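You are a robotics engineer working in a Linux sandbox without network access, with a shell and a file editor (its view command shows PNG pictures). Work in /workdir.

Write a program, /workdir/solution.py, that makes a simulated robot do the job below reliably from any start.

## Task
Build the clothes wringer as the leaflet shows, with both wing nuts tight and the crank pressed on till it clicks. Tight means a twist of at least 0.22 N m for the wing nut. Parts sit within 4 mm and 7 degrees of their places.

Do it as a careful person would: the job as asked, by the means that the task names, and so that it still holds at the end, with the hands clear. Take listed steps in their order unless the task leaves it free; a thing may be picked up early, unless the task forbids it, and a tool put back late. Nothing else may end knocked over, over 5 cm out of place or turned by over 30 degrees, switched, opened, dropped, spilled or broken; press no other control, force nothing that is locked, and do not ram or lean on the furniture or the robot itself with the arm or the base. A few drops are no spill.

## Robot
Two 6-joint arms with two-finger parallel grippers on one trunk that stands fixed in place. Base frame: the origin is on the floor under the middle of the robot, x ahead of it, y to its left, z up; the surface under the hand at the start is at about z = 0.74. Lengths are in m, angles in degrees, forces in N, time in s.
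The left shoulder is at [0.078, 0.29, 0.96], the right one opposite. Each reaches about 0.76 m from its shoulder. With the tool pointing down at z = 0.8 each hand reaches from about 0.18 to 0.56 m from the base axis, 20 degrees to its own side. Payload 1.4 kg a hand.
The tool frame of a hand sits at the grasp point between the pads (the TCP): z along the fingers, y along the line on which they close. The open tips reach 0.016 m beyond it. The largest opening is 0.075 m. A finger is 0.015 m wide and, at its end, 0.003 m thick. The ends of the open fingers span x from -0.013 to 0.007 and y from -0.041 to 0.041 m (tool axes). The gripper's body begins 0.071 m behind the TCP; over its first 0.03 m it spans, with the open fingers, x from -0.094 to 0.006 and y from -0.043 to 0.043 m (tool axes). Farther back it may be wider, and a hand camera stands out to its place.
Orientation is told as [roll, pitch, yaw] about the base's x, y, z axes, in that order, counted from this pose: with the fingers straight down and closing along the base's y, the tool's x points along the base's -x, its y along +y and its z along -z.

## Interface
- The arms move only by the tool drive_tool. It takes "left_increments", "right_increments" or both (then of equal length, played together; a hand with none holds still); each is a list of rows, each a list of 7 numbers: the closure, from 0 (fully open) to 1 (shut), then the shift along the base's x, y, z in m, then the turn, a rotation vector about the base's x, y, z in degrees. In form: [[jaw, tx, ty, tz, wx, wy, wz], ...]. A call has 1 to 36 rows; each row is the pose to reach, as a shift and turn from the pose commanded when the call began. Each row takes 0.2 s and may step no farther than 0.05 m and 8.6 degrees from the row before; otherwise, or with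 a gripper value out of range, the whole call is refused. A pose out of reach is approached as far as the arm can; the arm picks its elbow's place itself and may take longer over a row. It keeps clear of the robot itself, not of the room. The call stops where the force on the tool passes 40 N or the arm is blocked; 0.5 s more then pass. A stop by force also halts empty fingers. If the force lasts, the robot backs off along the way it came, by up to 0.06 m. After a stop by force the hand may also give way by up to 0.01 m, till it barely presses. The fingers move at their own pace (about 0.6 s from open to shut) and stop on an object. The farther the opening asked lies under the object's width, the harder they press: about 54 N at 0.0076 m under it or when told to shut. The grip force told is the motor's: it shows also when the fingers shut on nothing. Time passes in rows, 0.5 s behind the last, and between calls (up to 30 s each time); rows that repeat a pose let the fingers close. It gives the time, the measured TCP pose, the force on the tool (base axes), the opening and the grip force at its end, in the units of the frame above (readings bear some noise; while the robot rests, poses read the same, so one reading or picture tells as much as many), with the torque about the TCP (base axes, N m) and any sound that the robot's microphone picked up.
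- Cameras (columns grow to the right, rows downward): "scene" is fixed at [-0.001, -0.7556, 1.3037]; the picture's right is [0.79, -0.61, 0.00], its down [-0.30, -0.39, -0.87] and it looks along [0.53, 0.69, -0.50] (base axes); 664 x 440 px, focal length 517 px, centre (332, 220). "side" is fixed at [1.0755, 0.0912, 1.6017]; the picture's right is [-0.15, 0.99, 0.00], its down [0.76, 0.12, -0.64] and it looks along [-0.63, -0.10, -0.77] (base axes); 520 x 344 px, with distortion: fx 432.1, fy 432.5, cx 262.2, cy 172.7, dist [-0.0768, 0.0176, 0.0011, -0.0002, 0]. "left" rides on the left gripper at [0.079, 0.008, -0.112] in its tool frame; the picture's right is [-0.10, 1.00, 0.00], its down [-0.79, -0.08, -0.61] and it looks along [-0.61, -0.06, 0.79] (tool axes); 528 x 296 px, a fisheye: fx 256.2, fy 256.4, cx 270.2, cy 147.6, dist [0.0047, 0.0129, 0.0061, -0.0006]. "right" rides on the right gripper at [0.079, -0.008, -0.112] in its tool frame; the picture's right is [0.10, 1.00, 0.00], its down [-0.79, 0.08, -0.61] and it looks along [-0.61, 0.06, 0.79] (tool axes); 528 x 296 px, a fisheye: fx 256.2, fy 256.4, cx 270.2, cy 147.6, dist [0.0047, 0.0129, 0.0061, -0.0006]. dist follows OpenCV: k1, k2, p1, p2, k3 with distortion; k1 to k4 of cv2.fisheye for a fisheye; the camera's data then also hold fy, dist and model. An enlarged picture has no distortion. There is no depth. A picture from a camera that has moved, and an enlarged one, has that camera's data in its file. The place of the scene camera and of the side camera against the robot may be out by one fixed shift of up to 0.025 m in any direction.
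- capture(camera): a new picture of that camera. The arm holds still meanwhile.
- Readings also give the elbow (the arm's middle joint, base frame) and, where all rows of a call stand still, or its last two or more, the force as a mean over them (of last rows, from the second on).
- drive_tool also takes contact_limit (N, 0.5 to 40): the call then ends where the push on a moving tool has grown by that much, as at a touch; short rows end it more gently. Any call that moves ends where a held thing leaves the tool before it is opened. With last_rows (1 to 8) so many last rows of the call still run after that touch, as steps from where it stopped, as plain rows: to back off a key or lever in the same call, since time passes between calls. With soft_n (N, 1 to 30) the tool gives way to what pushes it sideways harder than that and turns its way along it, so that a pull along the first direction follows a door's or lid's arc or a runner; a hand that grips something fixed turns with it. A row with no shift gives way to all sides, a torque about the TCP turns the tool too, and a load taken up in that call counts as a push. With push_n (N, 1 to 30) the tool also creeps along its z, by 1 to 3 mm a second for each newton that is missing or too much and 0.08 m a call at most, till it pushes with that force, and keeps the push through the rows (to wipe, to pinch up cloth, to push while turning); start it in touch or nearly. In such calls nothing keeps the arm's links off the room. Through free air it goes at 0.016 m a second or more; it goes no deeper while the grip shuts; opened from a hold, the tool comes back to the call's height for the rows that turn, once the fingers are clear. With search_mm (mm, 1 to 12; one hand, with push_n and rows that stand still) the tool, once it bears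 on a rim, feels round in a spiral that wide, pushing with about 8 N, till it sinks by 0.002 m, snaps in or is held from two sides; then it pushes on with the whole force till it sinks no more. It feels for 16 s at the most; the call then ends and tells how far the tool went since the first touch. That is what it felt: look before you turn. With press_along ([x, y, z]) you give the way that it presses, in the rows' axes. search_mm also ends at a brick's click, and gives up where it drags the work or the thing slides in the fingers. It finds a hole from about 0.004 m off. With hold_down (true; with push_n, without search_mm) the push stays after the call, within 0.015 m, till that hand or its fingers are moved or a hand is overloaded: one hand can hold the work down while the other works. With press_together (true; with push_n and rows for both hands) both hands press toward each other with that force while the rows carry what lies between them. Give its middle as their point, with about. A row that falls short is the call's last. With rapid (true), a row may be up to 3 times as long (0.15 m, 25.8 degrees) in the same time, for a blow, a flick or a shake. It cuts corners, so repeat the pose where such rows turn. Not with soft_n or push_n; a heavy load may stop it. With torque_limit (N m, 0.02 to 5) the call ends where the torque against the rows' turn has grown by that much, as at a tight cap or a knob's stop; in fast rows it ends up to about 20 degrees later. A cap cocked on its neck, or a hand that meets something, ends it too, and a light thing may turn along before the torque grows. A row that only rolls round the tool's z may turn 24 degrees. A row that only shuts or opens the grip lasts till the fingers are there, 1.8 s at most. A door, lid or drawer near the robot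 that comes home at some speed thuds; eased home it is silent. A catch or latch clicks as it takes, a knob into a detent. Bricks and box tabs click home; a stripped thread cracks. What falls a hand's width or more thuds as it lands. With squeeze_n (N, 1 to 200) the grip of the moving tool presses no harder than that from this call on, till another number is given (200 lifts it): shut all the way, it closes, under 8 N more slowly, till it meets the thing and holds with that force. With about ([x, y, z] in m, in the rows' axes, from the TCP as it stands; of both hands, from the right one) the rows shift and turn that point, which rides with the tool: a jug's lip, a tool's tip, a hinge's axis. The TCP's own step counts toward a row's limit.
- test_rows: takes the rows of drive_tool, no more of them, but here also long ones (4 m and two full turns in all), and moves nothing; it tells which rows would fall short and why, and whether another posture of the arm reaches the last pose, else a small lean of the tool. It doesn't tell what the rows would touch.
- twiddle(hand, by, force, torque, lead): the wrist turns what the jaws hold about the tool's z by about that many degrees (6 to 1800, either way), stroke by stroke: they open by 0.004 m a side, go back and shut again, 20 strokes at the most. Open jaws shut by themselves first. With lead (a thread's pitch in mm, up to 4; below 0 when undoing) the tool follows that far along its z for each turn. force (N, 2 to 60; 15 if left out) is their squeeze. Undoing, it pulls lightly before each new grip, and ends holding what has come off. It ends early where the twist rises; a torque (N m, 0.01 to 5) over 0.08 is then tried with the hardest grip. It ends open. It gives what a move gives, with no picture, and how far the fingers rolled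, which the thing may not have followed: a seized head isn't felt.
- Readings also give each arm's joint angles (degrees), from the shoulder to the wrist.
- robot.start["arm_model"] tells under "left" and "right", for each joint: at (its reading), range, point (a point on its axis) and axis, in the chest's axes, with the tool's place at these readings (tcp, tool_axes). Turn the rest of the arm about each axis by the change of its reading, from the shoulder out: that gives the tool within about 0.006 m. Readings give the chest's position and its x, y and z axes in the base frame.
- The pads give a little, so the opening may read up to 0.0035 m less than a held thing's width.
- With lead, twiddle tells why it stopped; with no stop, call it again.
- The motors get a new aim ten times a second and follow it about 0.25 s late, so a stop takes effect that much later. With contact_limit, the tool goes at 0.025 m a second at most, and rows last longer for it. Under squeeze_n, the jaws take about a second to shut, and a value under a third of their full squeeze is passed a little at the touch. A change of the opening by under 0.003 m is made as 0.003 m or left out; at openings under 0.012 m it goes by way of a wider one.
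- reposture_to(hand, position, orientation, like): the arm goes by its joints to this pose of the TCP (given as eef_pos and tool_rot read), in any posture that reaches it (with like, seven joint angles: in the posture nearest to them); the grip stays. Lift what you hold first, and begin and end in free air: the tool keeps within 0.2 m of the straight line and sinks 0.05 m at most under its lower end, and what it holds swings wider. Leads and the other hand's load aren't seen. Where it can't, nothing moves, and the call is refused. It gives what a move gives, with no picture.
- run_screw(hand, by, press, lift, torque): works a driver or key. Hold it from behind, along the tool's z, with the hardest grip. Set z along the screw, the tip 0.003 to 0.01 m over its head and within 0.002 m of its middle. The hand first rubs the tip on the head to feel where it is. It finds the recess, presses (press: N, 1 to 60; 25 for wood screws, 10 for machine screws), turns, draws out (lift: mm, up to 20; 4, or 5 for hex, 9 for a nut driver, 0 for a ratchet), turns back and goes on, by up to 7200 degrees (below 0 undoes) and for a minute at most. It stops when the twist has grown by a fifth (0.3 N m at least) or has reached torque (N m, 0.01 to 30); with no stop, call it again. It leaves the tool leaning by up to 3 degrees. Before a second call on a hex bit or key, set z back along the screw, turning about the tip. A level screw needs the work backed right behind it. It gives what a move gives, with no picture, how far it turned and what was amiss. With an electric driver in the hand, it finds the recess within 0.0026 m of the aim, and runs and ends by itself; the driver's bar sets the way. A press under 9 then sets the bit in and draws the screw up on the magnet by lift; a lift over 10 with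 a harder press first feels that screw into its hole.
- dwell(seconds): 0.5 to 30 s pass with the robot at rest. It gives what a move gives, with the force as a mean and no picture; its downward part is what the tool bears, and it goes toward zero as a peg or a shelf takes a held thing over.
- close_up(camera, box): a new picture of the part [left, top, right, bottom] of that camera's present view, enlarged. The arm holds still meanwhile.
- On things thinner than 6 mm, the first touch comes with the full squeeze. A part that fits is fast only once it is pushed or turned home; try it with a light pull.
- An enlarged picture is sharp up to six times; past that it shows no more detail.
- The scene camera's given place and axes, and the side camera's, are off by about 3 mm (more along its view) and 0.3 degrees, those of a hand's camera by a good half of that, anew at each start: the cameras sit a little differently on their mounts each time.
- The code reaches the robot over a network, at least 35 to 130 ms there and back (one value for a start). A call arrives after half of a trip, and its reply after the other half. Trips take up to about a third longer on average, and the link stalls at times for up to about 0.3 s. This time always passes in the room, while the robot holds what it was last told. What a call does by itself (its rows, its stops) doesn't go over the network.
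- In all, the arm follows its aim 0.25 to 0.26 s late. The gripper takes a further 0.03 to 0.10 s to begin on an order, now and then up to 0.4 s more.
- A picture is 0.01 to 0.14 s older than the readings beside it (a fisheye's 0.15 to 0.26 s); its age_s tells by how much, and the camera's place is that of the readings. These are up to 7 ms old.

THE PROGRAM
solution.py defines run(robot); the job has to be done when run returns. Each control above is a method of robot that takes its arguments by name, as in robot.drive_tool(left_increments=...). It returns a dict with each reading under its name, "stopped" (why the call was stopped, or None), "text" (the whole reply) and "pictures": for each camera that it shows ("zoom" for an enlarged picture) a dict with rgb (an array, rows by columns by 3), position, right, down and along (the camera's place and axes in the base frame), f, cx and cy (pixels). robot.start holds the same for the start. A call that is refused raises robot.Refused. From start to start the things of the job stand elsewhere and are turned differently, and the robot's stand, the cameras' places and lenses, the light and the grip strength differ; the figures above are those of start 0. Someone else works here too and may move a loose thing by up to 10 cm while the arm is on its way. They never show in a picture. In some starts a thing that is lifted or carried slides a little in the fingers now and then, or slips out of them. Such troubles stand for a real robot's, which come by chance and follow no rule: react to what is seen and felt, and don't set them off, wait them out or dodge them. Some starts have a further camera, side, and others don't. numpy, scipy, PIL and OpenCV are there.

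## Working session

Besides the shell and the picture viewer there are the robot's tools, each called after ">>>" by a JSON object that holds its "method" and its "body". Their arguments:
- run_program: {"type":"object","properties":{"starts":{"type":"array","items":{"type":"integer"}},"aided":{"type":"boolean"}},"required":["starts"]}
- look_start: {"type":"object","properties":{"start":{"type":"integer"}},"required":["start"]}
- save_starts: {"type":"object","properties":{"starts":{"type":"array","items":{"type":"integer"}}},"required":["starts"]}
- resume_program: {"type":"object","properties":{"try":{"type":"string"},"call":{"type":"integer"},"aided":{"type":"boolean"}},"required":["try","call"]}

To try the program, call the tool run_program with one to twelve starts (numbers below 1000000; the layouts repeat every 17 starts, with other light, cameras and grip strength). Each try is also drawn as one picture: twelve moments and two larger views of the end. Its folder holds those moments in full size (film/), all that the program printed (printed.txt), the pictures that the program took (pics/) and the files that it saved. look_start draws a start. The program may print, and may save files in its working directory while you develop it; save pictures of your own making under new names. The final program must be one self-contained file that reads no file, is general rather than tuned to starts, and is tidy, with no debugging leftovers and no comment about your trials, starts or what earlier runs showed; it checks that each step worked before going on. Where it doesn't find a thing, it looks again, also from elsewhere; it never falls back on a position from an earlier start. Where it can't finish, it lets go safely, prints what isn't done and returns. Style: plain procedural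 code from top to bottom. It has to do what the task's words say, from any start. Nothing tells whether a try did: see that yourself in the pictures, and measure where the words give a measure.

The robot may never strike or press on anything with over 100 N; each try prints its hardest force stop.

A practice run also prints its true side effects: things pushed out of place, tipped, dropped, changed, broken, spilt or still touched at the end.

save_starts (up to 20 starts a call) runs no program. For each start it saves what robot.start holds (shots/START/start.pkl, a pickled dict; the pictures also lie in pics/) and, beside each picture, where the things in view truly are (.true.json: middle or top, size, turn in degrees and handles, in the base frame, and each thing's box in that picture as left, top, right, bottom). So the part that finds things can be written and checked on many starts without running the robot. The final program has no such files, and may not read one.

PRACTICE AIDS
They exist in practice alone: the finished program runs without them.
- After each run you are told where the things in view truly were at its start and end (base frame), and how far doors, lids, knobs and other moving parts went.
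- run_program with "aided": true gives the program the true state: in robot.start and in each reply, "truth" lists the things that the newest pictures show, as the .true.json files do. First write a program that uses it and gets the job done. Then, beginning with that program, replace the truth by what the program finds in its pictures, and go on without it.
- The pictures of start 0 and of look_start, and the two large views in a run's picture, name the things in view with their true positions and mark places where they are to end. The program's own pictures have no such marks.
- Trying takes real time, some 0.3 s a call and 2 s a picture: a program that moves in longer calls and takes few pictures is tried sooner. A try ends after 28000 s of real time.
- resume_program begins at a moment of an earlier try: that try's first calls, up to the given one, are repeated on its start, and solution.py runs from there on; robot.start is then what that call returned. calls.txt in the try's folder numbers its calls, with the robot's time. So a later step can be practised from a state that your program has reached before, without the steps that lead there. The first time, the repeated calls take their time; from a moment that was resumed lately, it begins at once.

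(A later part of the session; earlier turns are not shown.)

```bash
cd /workdir; cat src/75_grips.py src/80_seats.py
```

```text
# ---------------------------------------------------------------- choosing grips
# A grip is the tool's pose in the part's frame. Grips and the postures that they ask for are given
# costs, which grow as reach, room or hold get scarce and are infinite where these are lacking.

PAD_SPOT, TIP_SPOT = np.array([(-1, 0, 7), (1.5, 0, 11.5)]) * MM
PAD = np.array([(x, 0, z) for z in np.arange(15, -10, -2) for x in np.arange(5.5, 0.9 * (z - 16), -2)]) * MM
SLACK = 3 * MM
STROKE = 80


def pinches(kind):
    """The ways to pinch a part, in mm: the closing axis, the width, the points between the pads and a cost."""
    spokes = [rot(Y, angle) @ X for angle in range(0, 180, 15)]
    if 'bearing' in kind:
        height = {'bottom bearing': 20, 'tall bearing': 45, 'pinned bearing': 18}[kind]
        levels = [level for level in (3, 8, 14, 22, 31, 37, 42) if level <= height] + [height - 2] * (height < 25)
        return [(Y, 27, block((-11, -4, 4, 11), (0,), levels), 0), (X, 37.8, block((0,), (-11.6, 11.6), levels[::2]), 2)]
    if 'roller' in kind:
        return [(spoke, 44, block((0,), (-20, 0, 20), (0,)) + out * np.cross(spoke, Y), 0) for spoke in spokes for out in (-4, 4)]
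    if kind == 'spring':
        return [(rot(X, 90) @ spoke, 16.6, block((0,), (0,), (4, 10, 20.6, 26.6)), 0) for spoke in spokes]
    if kind in PLANKS:
        width, thickness = (56, 12) if kind == 'bridge' else (46, 10)
        inward, middle = width / 2 - 13, (thickness / 2,)
        return [(X, width, block((0,), (-132, -120, -90, -60, -30, 0, 30, 60, 90, 120, 132), (thickness - 3,)), 0),
                (Z, thickness, block((-inward, inward), (-80, -40, 0, 40, 80), middle), 0),
                (Z, thickness, block((-17, -13, 13, 17), (-131, -125, 125, 131), middle), 0)]
    if kind == 'wing nut':
        return [(X, 35.5, block((0,), (0,), (13, 16)), 0), (Y, 4, block((-13.5, 13.5), (0,), (15, 18)), 0.5),
                (Y, 15.6, block((0,), (0,), (6, 9)), 0.5)]
    if kind == 'crank':
        return ([(spoke, 21.2, block((0,), (-28, -40), (-54.5,)), spoke[0] ** 2) for spoke in spokes]
                + [(spoke, 21.4, block((0,), (4, 9), (0,)), 0) for spoke in spokes[::2]]
                + [(Y, 5.7, block((0,), (-2.8,), (-22, -30)), 0), (X, 21, block((0,), (-2.8,), (-18, -30)), 0)])
    return [(X, 0.8, block((-49.6, 49.6), (-60, -40, -20, 0, 20, 40, 60), (13, 16)), 0)]


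@cache
def grips_of(kind):
    """All grips on a kind of part, with their widths and costs."""
    model = MODELS[kind]
    solid = make_model([corners / MM for corners in model.pieces], 9)
    rows = []
    for axis, width, points, cost in pinches(kind):
        first = unit(np.cross(axis, Y if abs(axis[1]) < 0.5 and kind != 'spring' else Z))
        rotations = [rot(axis, angle) @ np.column_stack([np.cross(side * axis, first), side * axis, first])
                     for side in (1, -1) for angle in range(0, 360, 10)]
        spots = [PAD_SPOT] + (kind in ('wing nut', 'spring')) * [TIP_SPOT] + (kind == 'wing nut') * [(PAD_SPOT + TIP_SPOT) / 2]
        poses = np.array([pose(point * MM - rotation @ spot, rotation) for spot in spots for point in points for rotation in rotations])
        touch = np.minimum(*(distances(solid, apply(poses, PAD + side * (width / 2 - 0.4) * MM * Y), MM) < 0.3 * MM
                             for side in (1, -1)))
        area = 4 * touch.sum(1) + 1e-9
        middle = apply(inverse(poses), model.centre[None])[:, 0] - 4 * touch @ PAD / area[:, None]
        costs = cost + 50 / area + (np.linalg.norm(middle, axis=1) / (0.02 if 'roller' in kind else 0.08)) ** 2
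        free = clearance(gripper(width * MM + 2 * SLACK), poses, [(solid, np.eye(4))], SLACK) > SLACK - MM
        rows += [(place, width * MM, cost) for place, cost, good in zip(poses, costs, free & (area > 25)) if good]
    return SimpleNamespace(**dict(zip(('poses', 'widths', 'costs'), map(np.array, zip(*rows)))))


def some_of(grips, index):
    return SimpleNamespace(poses=grips.poses[index], widths=grips.widths[index], costs=grips.costs[index])


def grip_on(thing):
    """The present grip on a held part, as a set of one."""
    return SimpleNamespace(poses=inverse(thing.pose)[None], widths=np.array([thing.width]), costs=np.zeros(1))


def symmetries(kind):
    """The motions that leave a part the same as far as its use goes."""
    if kind in ('crank', 'grey roller'):
        ends = [np.eye(4)]
    else:
        ends = [np.eye(4), turn(X if kind == 'spring' else Z, 180)]
    if 'roller' in kind or kind == 'spring':
        spins = [turn(Z if kind == 'spring' else Y, angle) for angle in range(0, 360, 15)]
    elif kind == 'wing nut':
        spins = [turn(Z, angle) for angle in range(0, 180, 10)]
    else:
        spins = [np.eye(4), turn(X, 180)] if kind == 'tall bearing' else [np.eye(4)]
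    middle = pose(MODELS[kind].centre * Z * (kind != 'crank'))
    return np.array([middle @ end @ spin @ inverse(middle) for end in ends for spin in spins])


def reach_costs(arm, tools, motions=()):
    """What it costs the arm to reach the tool poses, and these after each of the motions."""
    room = np.min([leeway(postures_for(arm, motion @ tools)) for motion in [np.eye(4), *motions]], axis=0)
    return np.where(room > 2, 8 / (room.clip(2) + 1), np.inf)


def room_costs(tools, widths, obstacles, floor):
    """What the gripper's nearness to the obstacles and the floor costs, with its jaws a little wider than the widths."""
    _, some, back = np.unique(np.column_stack([np.round(tools.reshape(-1, 16), 4) + 0.0, widths]), axis=0,
                              return_index=True, return_inverse=True)
    tools, widths, room = tools[some], widths[some], np.zeros(len(some))
    for width in np.unique(widths):
        index = np.flatnonzero(widths == width)
        parts = gripper(width + 2 * SLACK)
        room[index] = np.minimum(2 * (height_of(parts[:2], tools[index]) - floor) + MM,
                                 (height_of(parts[2:], tools[index]) - cell.table - BOARD) / 2)
        for movers, share, least in ((parts[:2], 1, 0), (parts[2:], 0.5, 4 * MM), (gripper(width)[:2], 1, 0)):
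            index = index[room[index] > 0]
            room[index] = np.minimum(room[index], share * (clearance(movers, tools[index], obstacles, 8 * MM / share + least) - least))
    return np.where(room > 0, 6 * MM / (room.clip(0) + MM), np.inf)[back.ravel()]


def costs_at(arm, grips, places, obstacles, floor, motions=(), extra=0.0):
    """The costs of the grips (rows) on a part at each of the places (columns).

    Without motions to make there, the hand comes along its own axis and leaves upward. Poses that were tried in vain cost more.
    """
    tools = (places[None] @ grips.poses[:, None]).reshape(-1, 4, 4)
    costs = reach_costs(arm, tools, motions or (pose(-0.045 * tools[:, :3, 2]), pose(0.04 * Z)))
    costs += (extra + np.zeros((len(grips.poses), len(places)))).ravel()
    index = np.flatnonzero(costs < np.inf)
    costs[index] += room_costs(tools[index], np.repeat(grips.widths, len(places))[index], obstacles, floor)
    index = np.flatnonzero(costs < costs.min(initial=np.inf) + 12)
    wrists = link_poses(arm, postures_for(arm, tools[index]))[4]
    costs[index] += np.interp(clearance([(WRIST, np.eye(4))], wrists, obstacles), (0, 2 * MM, 0.012), (1e6, 3, 0))
    costs[costs > 1e3] = np.inf
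    for tried in arm.tried:
        costs[index] += 2 * (np.linalg.norm((tools[index] - tried)[:, :3] * (1, 1, 1, 15), axis=(1, 2)) < 0.6)
    return costs.reshape(len(grips.poses), len(places))


def obstacles_for(thing):
    return bodies_of(other for other in cell.things if other is not thing and other.holder not in cell.arms) + cell.fixtures


def floor_under(model, place):
    return np.clip(apply(place, model.corners)[:, 2].min(), cell.table, cell.table + BOARD)


def on_its_side(thing):
    return thing.kind == 'wing nut' and thing.holder is None and abs(thing.pose[2, 2]) < 0.5


def gripped_place(thing):
    """A part's pose once the jaws have shut on it: a nut that rests on one wing rolls level."""
    place = place_of(thing)
    return place @ turn(Z, -np.degrees(np.arctan(place[2, 0] / place[2, 1]))) if on_its_side(thing) else place


def pick_costs(arm, thing, grips):
    """The fingertips must go right down to what a nut lies on, to get at its lower wing."""
    place, floor = gripped_place(thing), floor_under(thing.model, place_of(thing))
    costs = grips.costs.copy()
    if on_its_side(thing):
        ends = apply(inverse(place @ grips.poses), apply(thing.pose, block((-17.7, 17.7), (0,), (14,)) * MM))
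        costs += np.interp(ends[..., 2].max(1), (0.0145, 0.0165), (0, 8), right=np.inf)
        floor -= 2 * MM
    return costs + costs_at(arm, grips, place[None], obstacles_for(thing), floor)[:, 0]


def seat_costs(arm, thing, grips, seat):
    """For each grip, the least cost of bringing the part to its seat, its pose there and the height at which to let go.

    A nut's cost is the highest along its first stroke.
    """
    options = [(seat.place @ lean @ symmetry, cost, height) for lean, cost, height in seat.releases for symmetry in symmetries(thing.kind)]
    goals, extras, heights = map(np.array, zip(*options))
    costs = np.full((len(grips.poses), len(options)), np.inf)
    way = cell.frame.pose[:3, :3] @ seat.way
    for height in np.unique(heights):
        columns = np.flatnonzero(heights == height)
        rows = np.flatnonzero(costs.min(1) > extras[columns].min() + 2)
        costs[np.ix_(rows, columns)] = costs_at(
            arm, some_of(grips, rows), shifted(cell.frame.pose @ goals[columns], -height * way), obstacles_for(thing),
            cell.table, [pose(-way * (seat.mouth + 0.015 - height))], extras[columns])
    if thing.kind == 'wing nut':
        costs = np.max([np.roll(costs, angle // 10, axis=1) for angle in range(0, STROKE + 1, 10)], axis=0)
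    return costs.min(1), goals[costs.argmin(1)], heights[costs.argmin(1)]


def likely(costs, count):
    """The indices of up to so many of the cheaper entries, varied but with the very cheapest."""
    order = np.argsort(costs)
    order = order[costs[order] < min(costs.min() + 3, 1e3)]
    return order[np.unique((np.linspace(0, 1, count) ** 1.5 * (len(order) - 1)).astype(int))] if len(order) else order


def stages(thing):
    """The poses in which a small part can be set down on the parts board, where it has most room."""
    boards = [other for other in cell.things if other.kind == 'parts board']
    if thing.kind not in SMALL_PARTS or not boards:
        return np.zeros((0, 4, 4))
    spots = apply(boards[0].pose, block((-0.033, -0.015, 0.005, 0.03), np.arange(-0.135, 0.14, 0.015), (BOARD,)))
    room = np.min([distances(model, apply(inverse(place), spots + 0.01 * Z), 0.09) for model, place in parts_known(but=thing)], axis=0)
    rests = turned([UPRIGHT], 0, 360, 30)
    places = []
    while room.max() > 0.028 and len(places) < 4 * len(rests):
        spot = spots[room.argmax()]
        places += [resting(thing.kind, rest, spot, cell.table + BOARD) for rest in rests]
        room[np.linalg.norm(spots - spot, axis=1) < 0.05] = 0
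    return np.array(places).reshape(-1, 4, 4)


def meeting_places(thing):
    """The poses in free air in which a part can go from one hand to the other."""
    rolls = range(0, 360, 45) if thing.kind == 'crank' or thing.kind in SMALL_PARTS else (0, 45, -45)
    places = np.array([pose(point, rotation) @ pose(-thing.model.centre)
                       for point in block((0.3, 0.38), (-0.1, 0, 0.1), (cell.table + 0.15, cell.table + 0.27))
                       for rotation in turned([rot(Y, roll) for roll in rolls], 0, 360, 30)])
    return places[clearance([(thing.model, np.eye(4))], places, obstacles_for(thing), 0.04) > 0.035]


def onward_costs(thing, seat):
    """For each arm, what each grip on the part costs from when it is taken until the part is in its seat.

    An arm that can't reach the seat of a large part may still hold the part while the other takes a better grip.
    """
    grips = grips_of(thing.kind)
    onward = {arm.name: grips.costs + seat_costs(arm, thing, grips, seat)[0] for arm in cell.arms}
    for arm in cell.arms:
        if thing.kind in LARGE_PARTS and onward[arm.name].min() == np.inf:
            index = likely(grips.costs, 40)
            onward[arm.name][index] = grips.costs[index] + ways_by_hand(arm, thing, some_of(grips, index), onward)[0]
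    return onward


def ways_by_stage(arm, thing, grips, onward):
    """For each grip, the least cost of setting the part down and taking it anew, and where to do so."""
    places, obstacles, floor = stages(thing), obstacles_for(thing), cell.table + BOARD
    after = np.full(len(places), np.inf)
    for taker in cell.arms if len(places) else ():
        index = likely(onward[taker.name], 150)
        costs = costs_at(taker, some_of(grips_of(thing.kind), index), places, obstacles, floor)
        after = np.vstack([after, costs + onward[taker.name][index, None]]).min(0)
    if not (after < np.inf).any():
        return np.full(len(grips.poses), np.inf), None
    costs = costs_at(arm, grips, places, obstacles, floor, extra=after + 2.5)
    return costs.min(1), places[costs.argmin(1)]


def ways_by_hand(arm, thing, grips, onward):
    """For each grip, the least cost of passing the part to the other hand, where to do so and that hand's grip."""
    taker, places, obstacles = other_arm(arm), meeting_places(thing), obstacles_for(thing)
    index = likely(onward[taker.name], 60)
    if not len(index):
        return np.full(len(grips.poses), np.inf), None, None
    takes = some_of(grips_of(thing.kind), index)
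    given = costs_at(arm, grips, places, obstacles, cell.table + 0.02, extra=5 * (places[:, 2, 3] - cell.table))
    taken = costs_at(taker, takes, places, obstacles, cell.table + 0.02) + onward[taker.name][index, None]
    costs, choices = [], []
    for grip, width, give in zip(grips.poses, grips.widths, given):
        giver = [(model, grip @ pose(-back * Z) @ offset) for model, offset in gripper(width + 0.012) for back in (0, 0.035)]
        room = np.min([clearance(gripper(takes.widths.max() + 0.016), takes.poses @ pose(-back * Z), giver, 0.03)
                       for back in (0, 0.025, 0.05)], axis=0)
        total = give + taken + np.where(room > 5 * MM, 0.03 / room.clip(MM), np.inf)[:, None]
        for _ in range(8):
            j, k = np.unravel_index(total.argmin(), total.shape)
            if total[j, k] == np.inf or arms_pass(arm, places[k] @ grip, places[k] @ takes.poses[j]):
                break
            total[np.linalg.norm(takes.poses[:, :3, :3] - takes.poses[j, :3, :3], axis=(1, 2)) < 0.5, k] = np.inf
        else:
            total[j, k] = np.inf
        costs.append(total[j, k] + (1 if thing.kind in LARGE_PARTS else 5))
        choices.append((j, k))
    return np.array(costs), places[[k for _, k in choices]], [some_of(takes, [j]) for j, _ in choices]


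def arms_pass(arm, tool, other_tool):
    """Whether the wrists and forearms stay clear while the other hand comes along its axis to its pose."""
    ours = arm_bodies(arm, tool, 0.03)
    for back in (0, 0.05):
        theirs = arm_bodies(other_arm(arm), other_tool @ pose(-back * Z), 0.03)
        if min(clearance(a[4:], np.eye(4)[None], b, 0.02)[0] for a, b in ((ours, theirs), (theirs, ours))) < 0.015:
            return False
    return True


def choose_pick(things, seat):
    """The arm, the part and the grip with which the seat is filled at the least cost."""
    options = []
    for thing in things:
        grips, onward = grips_of(thing.kind), onward_costs(thing, seat)
        for arm in cell.arms:
            picks = pick_costs(arm, thing, grips)
            total = picks + onward[arm.name] - grips.costs
            index = likely(picks, 150)
            if len(index) and total.min() > picks.min() + 6:
                total[index] = np.minimum(total[index], picks[index] + ways_by_stage(arm, thing, some_of(grips, index), onward)[0])
            index = likely(picks, 30)
            if len(index) and total.min() > picks.min() + (5 if thing.kind in LARGE_PARTS else 14):
                total[index] = np.minimum(total[index], picks[index] + ways_by_hand(arm, thing, some_of(grips, index), onward)[0])
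            total = np.minimum(total, picks + 100)
            options.append((total.min(), thing, arm, total.argmin()))
    cost, thing, arm, index = min(options, key=lambda option: option[0])
    if cost == np.inf:
        raise RuntimeError(f'no grip on the {seat.kind} is in reach')
    return arm, thing, some_of(grips, [index])


# ---------------------------------------------------------------- where the parts belong, in the frame's axes

def make_seat(kind, point, mouth, heights, cost=0.0, way=-Z, sites=((0, 0, 0),), aim=(1.2, 0.5)):
    """A part's place, given in mm. Coming along the way, the part meets its guides at the mouth's distance from there.

    It may be let go at the heights, each mm of which has a cost; a release is (lean, cost, height). The sites are the points of the part that
    have to be brought within the aim, across and along the rollers.
    """
    releases = [(np.eye(4), cost * height, height * MM) for height in heights]
    return SimpleNamespace(kind=kind, place=pose(np.array(point) * MM), mouth=mouth * MM, way=way, releases=releases,
                           sites=np.array(sites) * MM, aim=np.array(aim) * MM, part=None, done=False)


def pan_seat():
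    seat = make_seat('drip pan', (0, 0, 12.5), 5, (1,), sites=((-50, 95, 0), (-50, -95, 0)), aim=(1.8, 1.8))
    seat.releases += [(about(pose(-0.05 * X), turn(Y, -lean)), lean / 10, MM) for lean in (10, 20, 30)]
    return seat


def board_seat(x):
    seat = make_seat('feed board', (x, 0, 97), 14.5, (1, 4, 7, 9), 0.2, sites=((0, 126, 0), (0, -126, 0)), aim=(1, 1))
    seat.releases += [(turn(Y, side * lean), cost, 9 * MM) for side in (1, -1) for lean, cost in ((6, 3.2), (12, 6))]
    return seat


def leaflet_seats():
    """The seats in the order of the leaflet's steps."""
    ends = (126, -126)
    holes = [(0, y, 0) for y in ends]
    return [
        pan_seat(),
        *(make_seat('bottom bearing', (0, y, 70), 115, range(17, 100, 10), 0.05) for y in ends),
        make_seat('grey roller', (0, 0, 89.2), 108, (1,), sites=holes, aim=(3, 1.5)),
        *(make_seat('tall bearing', (0, y, 90), 95, range(1, 72, 10), 0.05) for y in ends),
        make_seat('cream roller', (0, 0, 134.2), 63, (1,), sites=holes, aim=(3, 1.5)),
        *(make_seat('pinned bearing', (0, y, 135), 50, (12, 18, 24, 30, 36), 0.05) for y in ends),
        *(make_seat('spring', (0, y, 153), 14, (2, 5, 8, 10), 0.2, aim=(1, 1)) for y in ends),
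        make_seat('bridge', (0, 0, 185), 21, (1, 5, 9), 0.2, sites=((-20.7, 126, 0), (20.7, -126, 0)), aim=(0.7, 0.7)),
        *(make_seat('wing nut', (-20.7 * np.sign(y), y, 198), 8, (3.5,), aim=(0.7, 0.7)) for y in ends),
        board_seat(56.5),
        board_seat(-56.5),
        make_seat('crank', (0, -168, 89.2), 23, (6,), way=Y, sites=((0, 18, 0),), aim=(0.8, 0.8)),
    ]
```

```bash
cd /workdir; cat src/85_handling.py src/90_fitting.py src/95_job.py
```

```text
# ---------------------------------------------------------------- taking and passing on

def middle_of(thing):
    return apply(place_of(thing), thing.model.centre)


def in_fingers(thing):
    return thing.holder in cell.arms and thing.holder.width > max(thing.width - 5 * MM, 0.6 * MM)


def lose(thing, why):
    """Gives up on a part's pose, to look for the part anew, unless a hand still has it."""
    if not in_fingers(thing):
        cell.last_seen = middle_of(thing)
        forget(thing)
    raise RuntimeError(f'the {thing.kind} {why}')


def likeness(view, thing, model, place):
    screens = bodies_of(other for other in cell.things if other is not thing)
    fit = register(view, (model, place), middle_of(thing), spread_of(4 * MM, 3), screens, 2)
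    return fit.count * (fit.score - 0.2)


def find_spin(view, thing):
    """Gives a spring the coil whose spin about its axis fits its close views best."""
    thing.spins += [likeness(view, thing, coil, thing.pose) for coil in COILS]
    thing.model = COILS[np.argmax(2 * thing.spins + np.roll(thing.spins, 1) + np.roll(thing.spins, -1))]


def find_side(view, thing):
    """Finds out on which wing a nut rests, or which way up a bottom bearing is; these look much alike."""
    turns = [turn(Z, 38), turn(Z, -38)] if thing.kind == 'wing nut' else [about(pose(thing.model.centre), turn(X, 180))]
    place = max((thing.pose @ motion for motion in turns), key=lambda place: likeness(view, thing, thing.model, place))
    if likeness(view, thing, thing.model, place) > likeness(view, thing, thing.model, thing.pose) + 5:
        thing.pose = place


def look_at_grip(arm, thing):
    """Looks at the part where the fingers are, or are going. Tells whether it is there."""
    if thing.kind in SMALL_PARTS:
        view = snap(arm, middle_of(thing), 0.05)
    else:
        view = snap(arm, apply(true_pose(arm), 0.02 * Z), 0.08 if thing.kind == 'crank' else 0.2)
    if thing.kind == 'spring' and thing.holder is None:
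        find_spin(view, thing)
    if thing.kind in ('wing nut', 'bottom bearing') and thing.holder is None:
        find_side(view, thing)
    return observe(view, thing)


def open_jaws(arm, tool, width):
    """Opens the jaws beyond a width, as far as they would have room at a pose."""
    opening = width + 2 * SLACK + MM
    while opening < width + 0.022 and clearance(gripper(opening + 3 * MM), tool[None], surroundings(arm))[0] > 2.5 * MM:
        opening += 3 * MM
    set_jaws(arm, opening)


def way_in(arm, tool):
    """The shift, in tool axes, from which the open hand best comes to a pose: in its fingers' plane, with most room."""
    up = unit(tool[2, :3] * (1, 0, 1))
    shifts = [length * way for length in (0.07, 0.05) for way in (-Z, unit(up - Z), up)]
    merits = []
    for shift in shifts:
        postures = postures_for(arm, tool @ pose(np.outer((1, 0.75, 0.5, 0.25), shift)))
        room = np.minimum(room_along(arm, postures), (0.01, 0.007, 0.004, 0.003))
        merits.append(room.sum() + MM * min(leeway(postures).min() - 2, 0) - 0.3 * MM * len(merits))
    return shifts[np.argmax(merits)]


def take(arm, thing, grip):
    """Brings the open hand to a grip on a part, looking at the part on the way, and shuts it.

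    It stops short if the part turns out to lie so differently that the grip has to be chosen anew. Tells whether it took it.
    """
    def tool(share):
        return gripped_place(thing) @ grip.poses[0] @ pose(share * back)

    width, back = grip.widths[0], -Z
    arm.tried.append(tool(0))
    open_jaws(arm, tool(0), width)
    back = way_in(arm, tool(0))
    travel(arm, tool(1))
    if thing.holder in cell.arms:
        take_up(thing, 1.5 * MM, 1)
    else:
        take_up(thing, 4 * MM, 3 if thing.kind in SMALL_PARTS else (0.5, 0.5, 1.5))
    for share, pace, leave in ((0.028 / np.linalg.norm(back), 0.012, 0.02), (0, 0.007, 0.012), (0, 0.007, 0.006)):
        aimed = tool(0)
        if not look_at_grip(arm, thing):
            draw_back(arm)
            lose(thing, 'is not where it was')
        length, angle = gap(tool(0), aimed)
        if length > leave or angle > 800 * leave:
            draw_back(arm)
            return False
        if gap(true_pose(arm), tool(share))[0] > 1.5 * MM:
            glide(arm, tool(share), pace=pace)
    shift, spin = difference(inverse(tool(0)) @ true_pose(arm), np.eye(4))
    set_jaws(arm, 0)
    if not width - 4.5 * MM < arm.width < width + 3 * MM or arm.width < 0.6 * MM:
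        found = arm.width
        let_go(arm, found)
        lose(thing, f'was missed by the fingers, which shut to {found / MM:.0f} mm')
    thing.holder, thing.width, thing.borne = arm, width, 0.0
    thing.pose = inverse(grip.poses[0] @ pose(shift * (1, 0, 1), rot(spin * Y)))
    return True


def let_go(arm, width):
    """Opens the jaws and draws back. Jaws that have shut on nothing stay shut, or they might spread inside something."""
    if width > 0.6 * MM:
        open_jaws(arm, true_pose(arm), width)
    draw_back(arm)


def draw_back(arm):
    """Draws the hand back in its fingers' plane, by the roomiest of some straight ways, until it is clear."""
    tool = true_pose(arm)
    back, options = -tool[:3, 2], []
    ways = np.array([back, unit(Z + back), Z, unit(Z - X), unit(back - X), -X])
    ways -= np.outer(ways @ tool[:3, 1], tool[:3, 1])
    for way in unit(ways[np.linalg.norm(ways, axis=1) > 0.6]):
        run = pose(np.outer(np.arange(0.008, 0.1, 0.008), way)) @ tool
        postures = postures_for(arm, run)
        room = room_along(arm, postures) + 3 * MM * (leeway(postures) - 1).clip(None, 0)
        for count in range(3, len(run) + 1):
            tightness = ((room[:count] - 5 * MM).clip(None, 0) ** 2).sum() / MM
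            options.append((tightness + 8 * max(0.013 - room[count - 1], 0) + 2 * MM * count, run[count - 1]))
    glide(arm, min(options, key=lambda option: option[0])[1], pace=0.008)


def hidden_from(arm, thing):
    """Whether other things hide most of a part from the hand's camera."""
    screens = bodies_of(other for other in cell.things if other is not thing)
    return screened(screens, apply(true_pose(arm), arm.mount[:3, 3]), apply(place_of(thing), thing.model.points[::5])).mean() > 0.45


def check_hold(arm, thing):
    """Makes sure that the part is in the hand, and measures how it sits there. One that can't be made out is laid down."""
    if not in_fingers(thing):
        lose(thing, 'has slipped out of the fingers')
    cell.subject = thing
    for scale in (1, 4):
        set_doubt(SUBJECT_ERRORS, scale ** 2 * spread_of((1.5 * MM, 0.5 * MM, 1.5 * MM), (1, 4, 1), thing.pose[:3, :3].T))
        if hidden_from(arm, thing) or look_at_grip(arm, thing):
            return
    put_away(arm, thing)
    lose(thing, 'is not seen in the hand')


def pick_up(arm, thing, grip):
    park(other_arm(arm))
    if take(arm, thing, grip):
        thing.borne, thing.home = WEIGHTS.get(thing.kind, 0.0), place_of(thing)
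        glide(arm, shifted(true_pose(arm), 0.04 * Z), pace=0.012)
        check_hold(arm, thing)


def set_down(arm, thing, place):
    park(other_arm(arm))
    travel(arm, shifted(place @ inverse(thing.pose), 0.02 * Z))
    check_hold(arm, thing)
    glide(arm, shifted(place @ inverse(thing.pose), 0.5 * MM * Z), pace=0.005)
    thing.pose, thing.holder = place, None
    let_go(arm, thing.width)


def put_away(arm, thing):
    """Lays a held part down where it was taken from, or else as it hangs at the nearest free spot of the table."""
    movers, tool = gripper(arm.width + 0.02) + [(thing.model, thing.pose)], true_pose(arm)
    level = tool[2, 3] - height_of(movers, tool[None])[0] + cell.table + BOARD + 3 * MM
    spots = block(np.arange(0.3, 0.65, 0.04), np.arange(-0.56, 0.6, 0.04), (level,))
    tools = np.vstack([pose(spots, rotation) for rotation in turned([tool[:3, :3]], -90, 91, 30)])
    tools = tools[leeway(postures_for(arm, tools)) > 3]
    tools = tools[clearance(movers, tools, surroundings(arm), 0.02) > 0.015]
    homes = shifted(thing.home @ symmetries(thing.kind), MM * Z)
    costs = costs_at(arm, grip_on(thing), homes, obstacles_for(thing), cell.table)[0]
    homes = homes[likely(costs, 2 * (thing.home[2, 3] < cell.table + 0.06))] @ inverse(thing.pose)
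    for goal in [*homes, *sorted(tools, key=lambda goal: np.dot(gap(goal, tool), (1, 0.002)))[:5]]:
        postures = route(arm, goal, 400)
        if postures is not None:
            travel(arm, goal, postures)
            hand_over(thing, None)
            return let_go(arm, thing.width)
    raise RuntimeError(f'there is no place to lay the {thing.kind} down')


def pass_on(arm, thing, place, grip):
    taker, width = other_arm(arm), thing.width
    park(taker)
    travel(arm, place @ inverse(thing.pose))
    check_hold(arm, thing)
    if take(taker, thing, grip):
        thing.borne = WEIGHTS.get(thing.kind, 0.0)
        drive(taker, [taker.command])
        let_go(arm, width)
        park(arm)
        check_hold(taker, thing)


def carry_on(thing, seat):
    """Takes a held part one step nearer to its seat: into it, to the other hand, or down for a better grip."""
    arm, grip = thing.holder, grip_on(thing)
    (direct,), (seat.goal,), (seat.height,) = seat_costs(arm, thing, grip, seat)
    if direct > 6:
        onward = onward_costs(thing, seat)
        (staged,), stage = ways_by_stage(arm, thing, grip, onward)
        (passed,), meeting, takes = ways_by_hand(arm, thing, grip, onward)
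        if passed < min(direct - 2, staged):
            return pass_on(arm, thing, meeting[0], takes[0])
        if staged < direct - 2:
            return set_down(arm, thing, stage[0])
    if direct == np.inf:
        return put_away(arm, thing)
    return insert(arm, thing, seat)


# ---------------------------------------------------------------- fitting parts into their seats

FASTENERS = {'wing nut': 7 * MM, 'crank': 10 * MM}


def site_points(seat, level):
    """The seat's sites with the part at that distance from its place."""
    return apply(cell.frame.pose, apply(seat.place, seat.sites) - level * seat.way)


def across(seat, vectors):
    """The two components, in the frame's axes, that lie across the seat's way."""
    return np.delete(vectors, np.abs(seat.way).argmax(), axis=-1)


def vagueness(seat, spread):
    """How large a spread of a site's place is against the seat's aim."""
    axes = cell.frame.pose[:3, :3]
    return (np.sqrt(across(seat, np.diag(axes.T @ spread[:3, :3] @ axes))) / seat.aim).max()


def post_watcher(arm, thing, seat, level, last):
    """Brings the other hand's camera to where it tells most of how the part lies to its seat.

    That hand keeps out of the way of the working hand, which is bound for its last pose. Tells whether it got there.
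    """
    watcher, points, screens = other_arm(arm), site_points(seat, level), arm_bodies(arm)
    sides = directions((40, 60, 78), 180 - watcher.side * np.arange(-60, 121, 15))
    avoid = [body for tool in (last, last @ pose(-0.06 * Z), shifted(last, 0.06 * Z)) for body in arm_bodies(arm, tool, 0.06)]
    for distance in np.array([0.22, 0.29]) + 0.4 * np.ptp(points[:, 1]):
        costs = np.zeros(len(sides))
        for point in points:
            belief = inverse(doubt_against_frame(thing, point) + spread_of(0.7 * MM, 0.3))
            for number, side in enumerate(sides):
                blur = sum(blur_from(points.mean(0) + distance * side, point, body, screens) for body in (cell.frame, thing))
                costs[number] += 25 * np.log(vagueness(seat, inverse(belief + inverse(blur)))) / len(points)
        if look_from(watcher, points.mean(0), distance, sides, costs, avoid):
            return True
    return False


def measure(cameras, thing, seat, level, radius=0.06):
    """Looks at the frame and the part at the seat's sites. Returns the kinds of those that were seen."""
    points = site_points(seat, level)
    seen = set()
    for camera in cameras:
        eye = apply(true_pose(camera), camera.mount[:3, 3])
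        screens = bodies_of([cell.frame]) + [body for arm in cell.arms for body in arm_bodies(arm)[:3]]
        shown = [point for point in points if in_lens(camera, point)[1]
                 and screened(screens, eye, point + block((-15, 15), (-15, 15), (5, 20)) * MM).mean() < 0.8]
        close = shown and radius < 0.1 and seat.kind != 'drip pan'
        for point, reach in [(point, radius) for point in shown] if close else [(points.mean(0), 0.2)]:
            view = snap(camera, point, reach)
            seen |= {body.kind for body, least in ((cell.frame, 6), (thing, 3)) if observe(view, body, least)}
    return seen


def part_at(seat, level):
    """The pose that is aimed at for the part at that distance from its place."""
    return cell.frame.pose @ shifted(seat.goal, seat.aside - level * seat.way)


def offsets(thing, seat, level):
    """How far the part's sites lie from where they are aimed at for a level, in the frame's axes."""
    symmetry = min(symmetries(thing.kind), key=lambda symmetry: gap(seat.place @ symmetry, seat.goal)[1])
    sites = apply(inverse(symmetry), seat.sites)
    return (apply(place_of(thing), sites) - apply(part_at(seat, level), sites)) @ cell.frame.pose[:3, :3]


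def level_of(thing, seat):
    """How far the part's hindmost site has still to go."""
    return (-offsets(thing, seat, 0) @ seat.way).max()


def line_up(arm, thing, seat, cameras, level):
    for _ in range(6):
        settle(arm, part_at(seat, level) @ inverse(thing.pose), cell.frame.pose[:3, :3] @ seat.way)
        if thing.kind not in measure(cameras, thing, seat, level):
            check_hold(arm, thing)
        if (np.abs(across(seat, offsets(thing, seat, level))) < seat.aim).all():
            break


def ease_in(arm, thing, seat, cameras, level):
    """Moves the part on to a level, a large one with a second push if it lags. Tells whether its guides have taken it."""
    way = cell.frame.pose[:3, :3] @ seat.way
    for _ in range(1 + (thing.kind in LARGE_PARTS and thing.kind != 'crank')):
        drive(arm, [shifted(arm.command, (level_of(thing, seat) - level) * way)] * 3, 0.002)
        measure(cameras, thing, seat, level)
        if level_of(thing, seat) < level + 2 * MM:
            break
    if thing.kind == 'wing nut':
        return start_thread(arm, seat, part_at(seat, seat.height) @ inverse(thing.pose))
    if thing.kind == 'crank':
        return slide_on(arm, thing, seat, cameras)
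    return level_of(thing, seat) < max(seat.mouth - 4 * MM, level + 2 * MM)


def slide_on(arm, crank, seat, cameras):
    """Pushes the held crank lightly along the shaft. Tells whether it got so far that it will hang there."""
    for force in (1.5, 3, 4.5, 6):
        if level_of(crank, seat) < seat.height:
            break
        arm.thrusts = [(crank.pose[:3, 3], force * cell.frame.pose[:3, 1])]
        drive(arm, [arm.command] * 3, 0.003)
        measure(cameras, crank, seat, seat.height)
    relax(arm)
    return level_of(crank, seat) < seat.height + 3 * MM


def insert(arm, thing, seat):
    """Lines the held part up before its seat, eases it in as far as the height of its release and lets go.

    If it lands on its guides instead, it is lifted and tried again, aimed a little aside.
    """
    def tool(level):
        return part_at(seat, level) @ inverse(thing.pose)

    park(other_arm(arm))
    seat.aside, hover, entered = np.zeros(3), seat.mouth + 4 * MM, max(seat.height, seat.mouth - 0.01)
    arm.tried.append(tool(seat.height))
    travel(arm, tool(hover + 0.014))
    check_hold(arm, thing)
    seen = measure([arm], thing, seat, hover + 0.014)
    cameras = [other_arm(arm)] * post_watcher(arm, thing, seat, hover + 0.014, tool(seat.height)) + [arm]
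    for radius in (0.2, 0.06):
        seen |= measure(cameras[:-1], thing, seat, hover + 0.014, radius)
    if 'frame' not in seen:
        raise RuntimeError('the frame is not seen where it was')
    for attempt in range(5):
        line_up(arm, thing, seat, cameras, hover)
        if ease_in(arm, thing, seat, cameras, entered):
            break
        miss = offsets(thing, seat, hover).mean(0) * (1 - np.abs(seat.way))
        seat.aside = rot(seat.way, 120) @ seat.aside if attempt else -seat.aim.mean() * unit(miss)
        glide(arm, shifted(true_pose(arm), -0.015 * cell.frame.pose[:3, :3] @ seat.way), pace=0.005)
        check_hold(arm, thing)
    else:
        raise RuntimeError(f'the {thing.kind} does not go in')
    seat.aside = np.zeros(3)
    if seat.height < entered and thing.kind != 'crank':
        glide(arm, tool(seat.height), pace=0.006)
    if thing.borne > 2:
        thing.borne = 0.0
        drive(arm, [arm.command] * 2, 0.004)
    hand_over(thing, cell.frame)
    if thing.kind in FASTENERS:
        seat.goal = pose(seat.place[:3, 3], thing.pose[:3, :3])
    else:
        thing.pose = seat.goal = min(seat.place @ symmetries(thing.kind), key=lambda place: gap(place, seat.goal)[1])
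    seat.part = thing
    let_go(arm, thing.width)
    check_seat(seat, cameras)


def sits(seat, cameras):
    """Whether the cameras show the part in its seat; a fastener need only be started."""
    thing, rest = seat.part, FASTENERS.get(seat.kind, 0)
    thing.pose = shifted(seat.goal, -rest / 2 * seat.way)
    take_up(thing, 1.5 * MM + np.abs(seat.way) * rest / 3, (1.5, 1.5, 1.5 + 10 * (thing.kind == 'wing nut')))
    seen = thing.kind in measure(cameras, thing, seat, rest / 2)
    upright = 'roller' in thing.kind or rest or abs(thing.pose[2, 2]) > np.cos(np.radians(6))
    shift = apply(thing.pose, thing.model.centre) - apply(seat.goal, thing.model.centre) if not rest else offsets(thing, seat, 0)[0]
    return (seen and upright and -3 * MM < level_of(thing, seat) < rest + 2.5 * MM
            and np.linalg.norm(across(seat, shift)) < 3.8 * MM and np.abs(across(seat, offsets(thing, seat, 0))).max() < 6 * MM)


def check_seat(seat, cameras):
    """Makes sure that the part sits, if need be by looks from elsewhere. If it doesn't, it is a loose part again."""
    def evidence(level):
        thing.pose = shifted(seat.goal, -level * seat.way)
        take_up(thing, 4 * MM, min(8, 0.4 / thing.model.size))
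        return sum(fit_in(view, thing, cell.doubt).evidence for view in views)

    if cameras and sits(seat, cameras):
        return
    thing, points, views = seat.part, site_points(seat, 0), []
    arm = cell.arms[int(seat.place[1, 3] < 0)]
    thing.pose = shifted(seat.goal, -seat.mouth * seat.way)
    park(other_arm(arm))
    for leans, bearing in (((50, 60, 40), 65), ((35, 25, 45), 15)):
        if look_from(arm, points.mean(0), 0.24 + 0.4 * np.ptp(points[:, 1]), directions(leans, 180 - arm.side * (bearing + np.array([0, -20, 20])))):
            views.append(snap(arm, site_points(seat, seat.mouth / 2).mean(0), thing.model.size + seat.mouth / 2 + 0.03))
            observe(views[-1], cell.frame, 6)
            if sits(seat, [arm]):
                return
    evidence(max(np.arange(0, seat.mouth + 0.012, 0.008), key=evidence))
    seat.part = None
    if not sum(observe(view, thing, 8) for view in views):
        lose(thing, 'is not in its seat')
    hand_over(thing, None)
    raise RuntimeError(f'the {thing.kind} sits amiss')


# ---------------------------------------------------------------- the job

MOST_TROUBLES = 7
MOST_STEPS = 30


def held_things():
    return [thing for arm in cell.arms for thing in held_by(arm)]


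def advance(seat):
    """Takes the next step toward filling a seat."""
    if seat.part is not None:
        if seat.kind == 'wing nut':
            tighten(seat)
        if seat.kind == 'crank':
            press_crank(seat)
        seat.done = True
    elif held_things():
        carry_on(held_things()[0], seat)
    elif lacking(seat.kind):
        search(cell.last_seen)
    else:
        if seat.kind == 'crank':
            find_shaft(seat)
        loose = [thing for thing in held_by(None) if thing.kind == seat.kind]
        on_frame = [thing for thing in loose if middle_of(thing)[2] > cell.table + 0.06]
        pick_up(*choose_pick(on_frame or loose, seat))


def recover(seat):
    """After a trouble, finds out how things stand."""
    for arm in cell.arms:
        relax(arm)
        for thing in held_by(arm):
            check_hold(arm, thing)
        if not held_by(arm):
            let_go(arm, arm.width)
    regain_frame()
    if seat.part is not None:
        check_seat(seat, [])


def fill(seat):
    """Fills a seat step by step, and goes on from where things are if a step goes wrong."""
    troubles, step = 0, advance
    for arm in cell.arms:
        arm.tried = []
    for _ in range(MOST_STEPS):
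        try:
            step(seat)
            step = advance
        except (RuntimeError, ValueError, cell.robot.Refused) as trouble:
            print(f'{seat.kind}: {trouble}')
            troubles, step = troubles + 1, recover
        if seat.done or troubles > MOST_TROUBLES:
            break
    if not seat.done:
        raise RuntimeError(f'the {seat.kind} could not be fitted')


def clear_hand(arm):
    relax(arm)
    for thing in held_by(arm):
        put_away(arm, thing)
    park(arm)


def run(robot):
    set_up(robot)
    cell.seats = leaflet_seats()
    try:
        find_frame()
        survey()
        for seat in cell.seats:
            fill(seat)
    except (RuntimeError, ValueError, robot.Refused) as trouble:
        print(f'Giving up: {trouble}')
    for arm in cell.arms:
        try:
            clear_hand(arm)
        except (RuntimeError, ValueError, robot.Refused) as trouble:
            print(f'The {arm.name} hand is not clear: {trouble}')
    undone = [seat.kind for seat in cell.seats if not seat.done]
    print('Not done: ' + ', '.join(undone) if undone else 'The wringer is built.')
```

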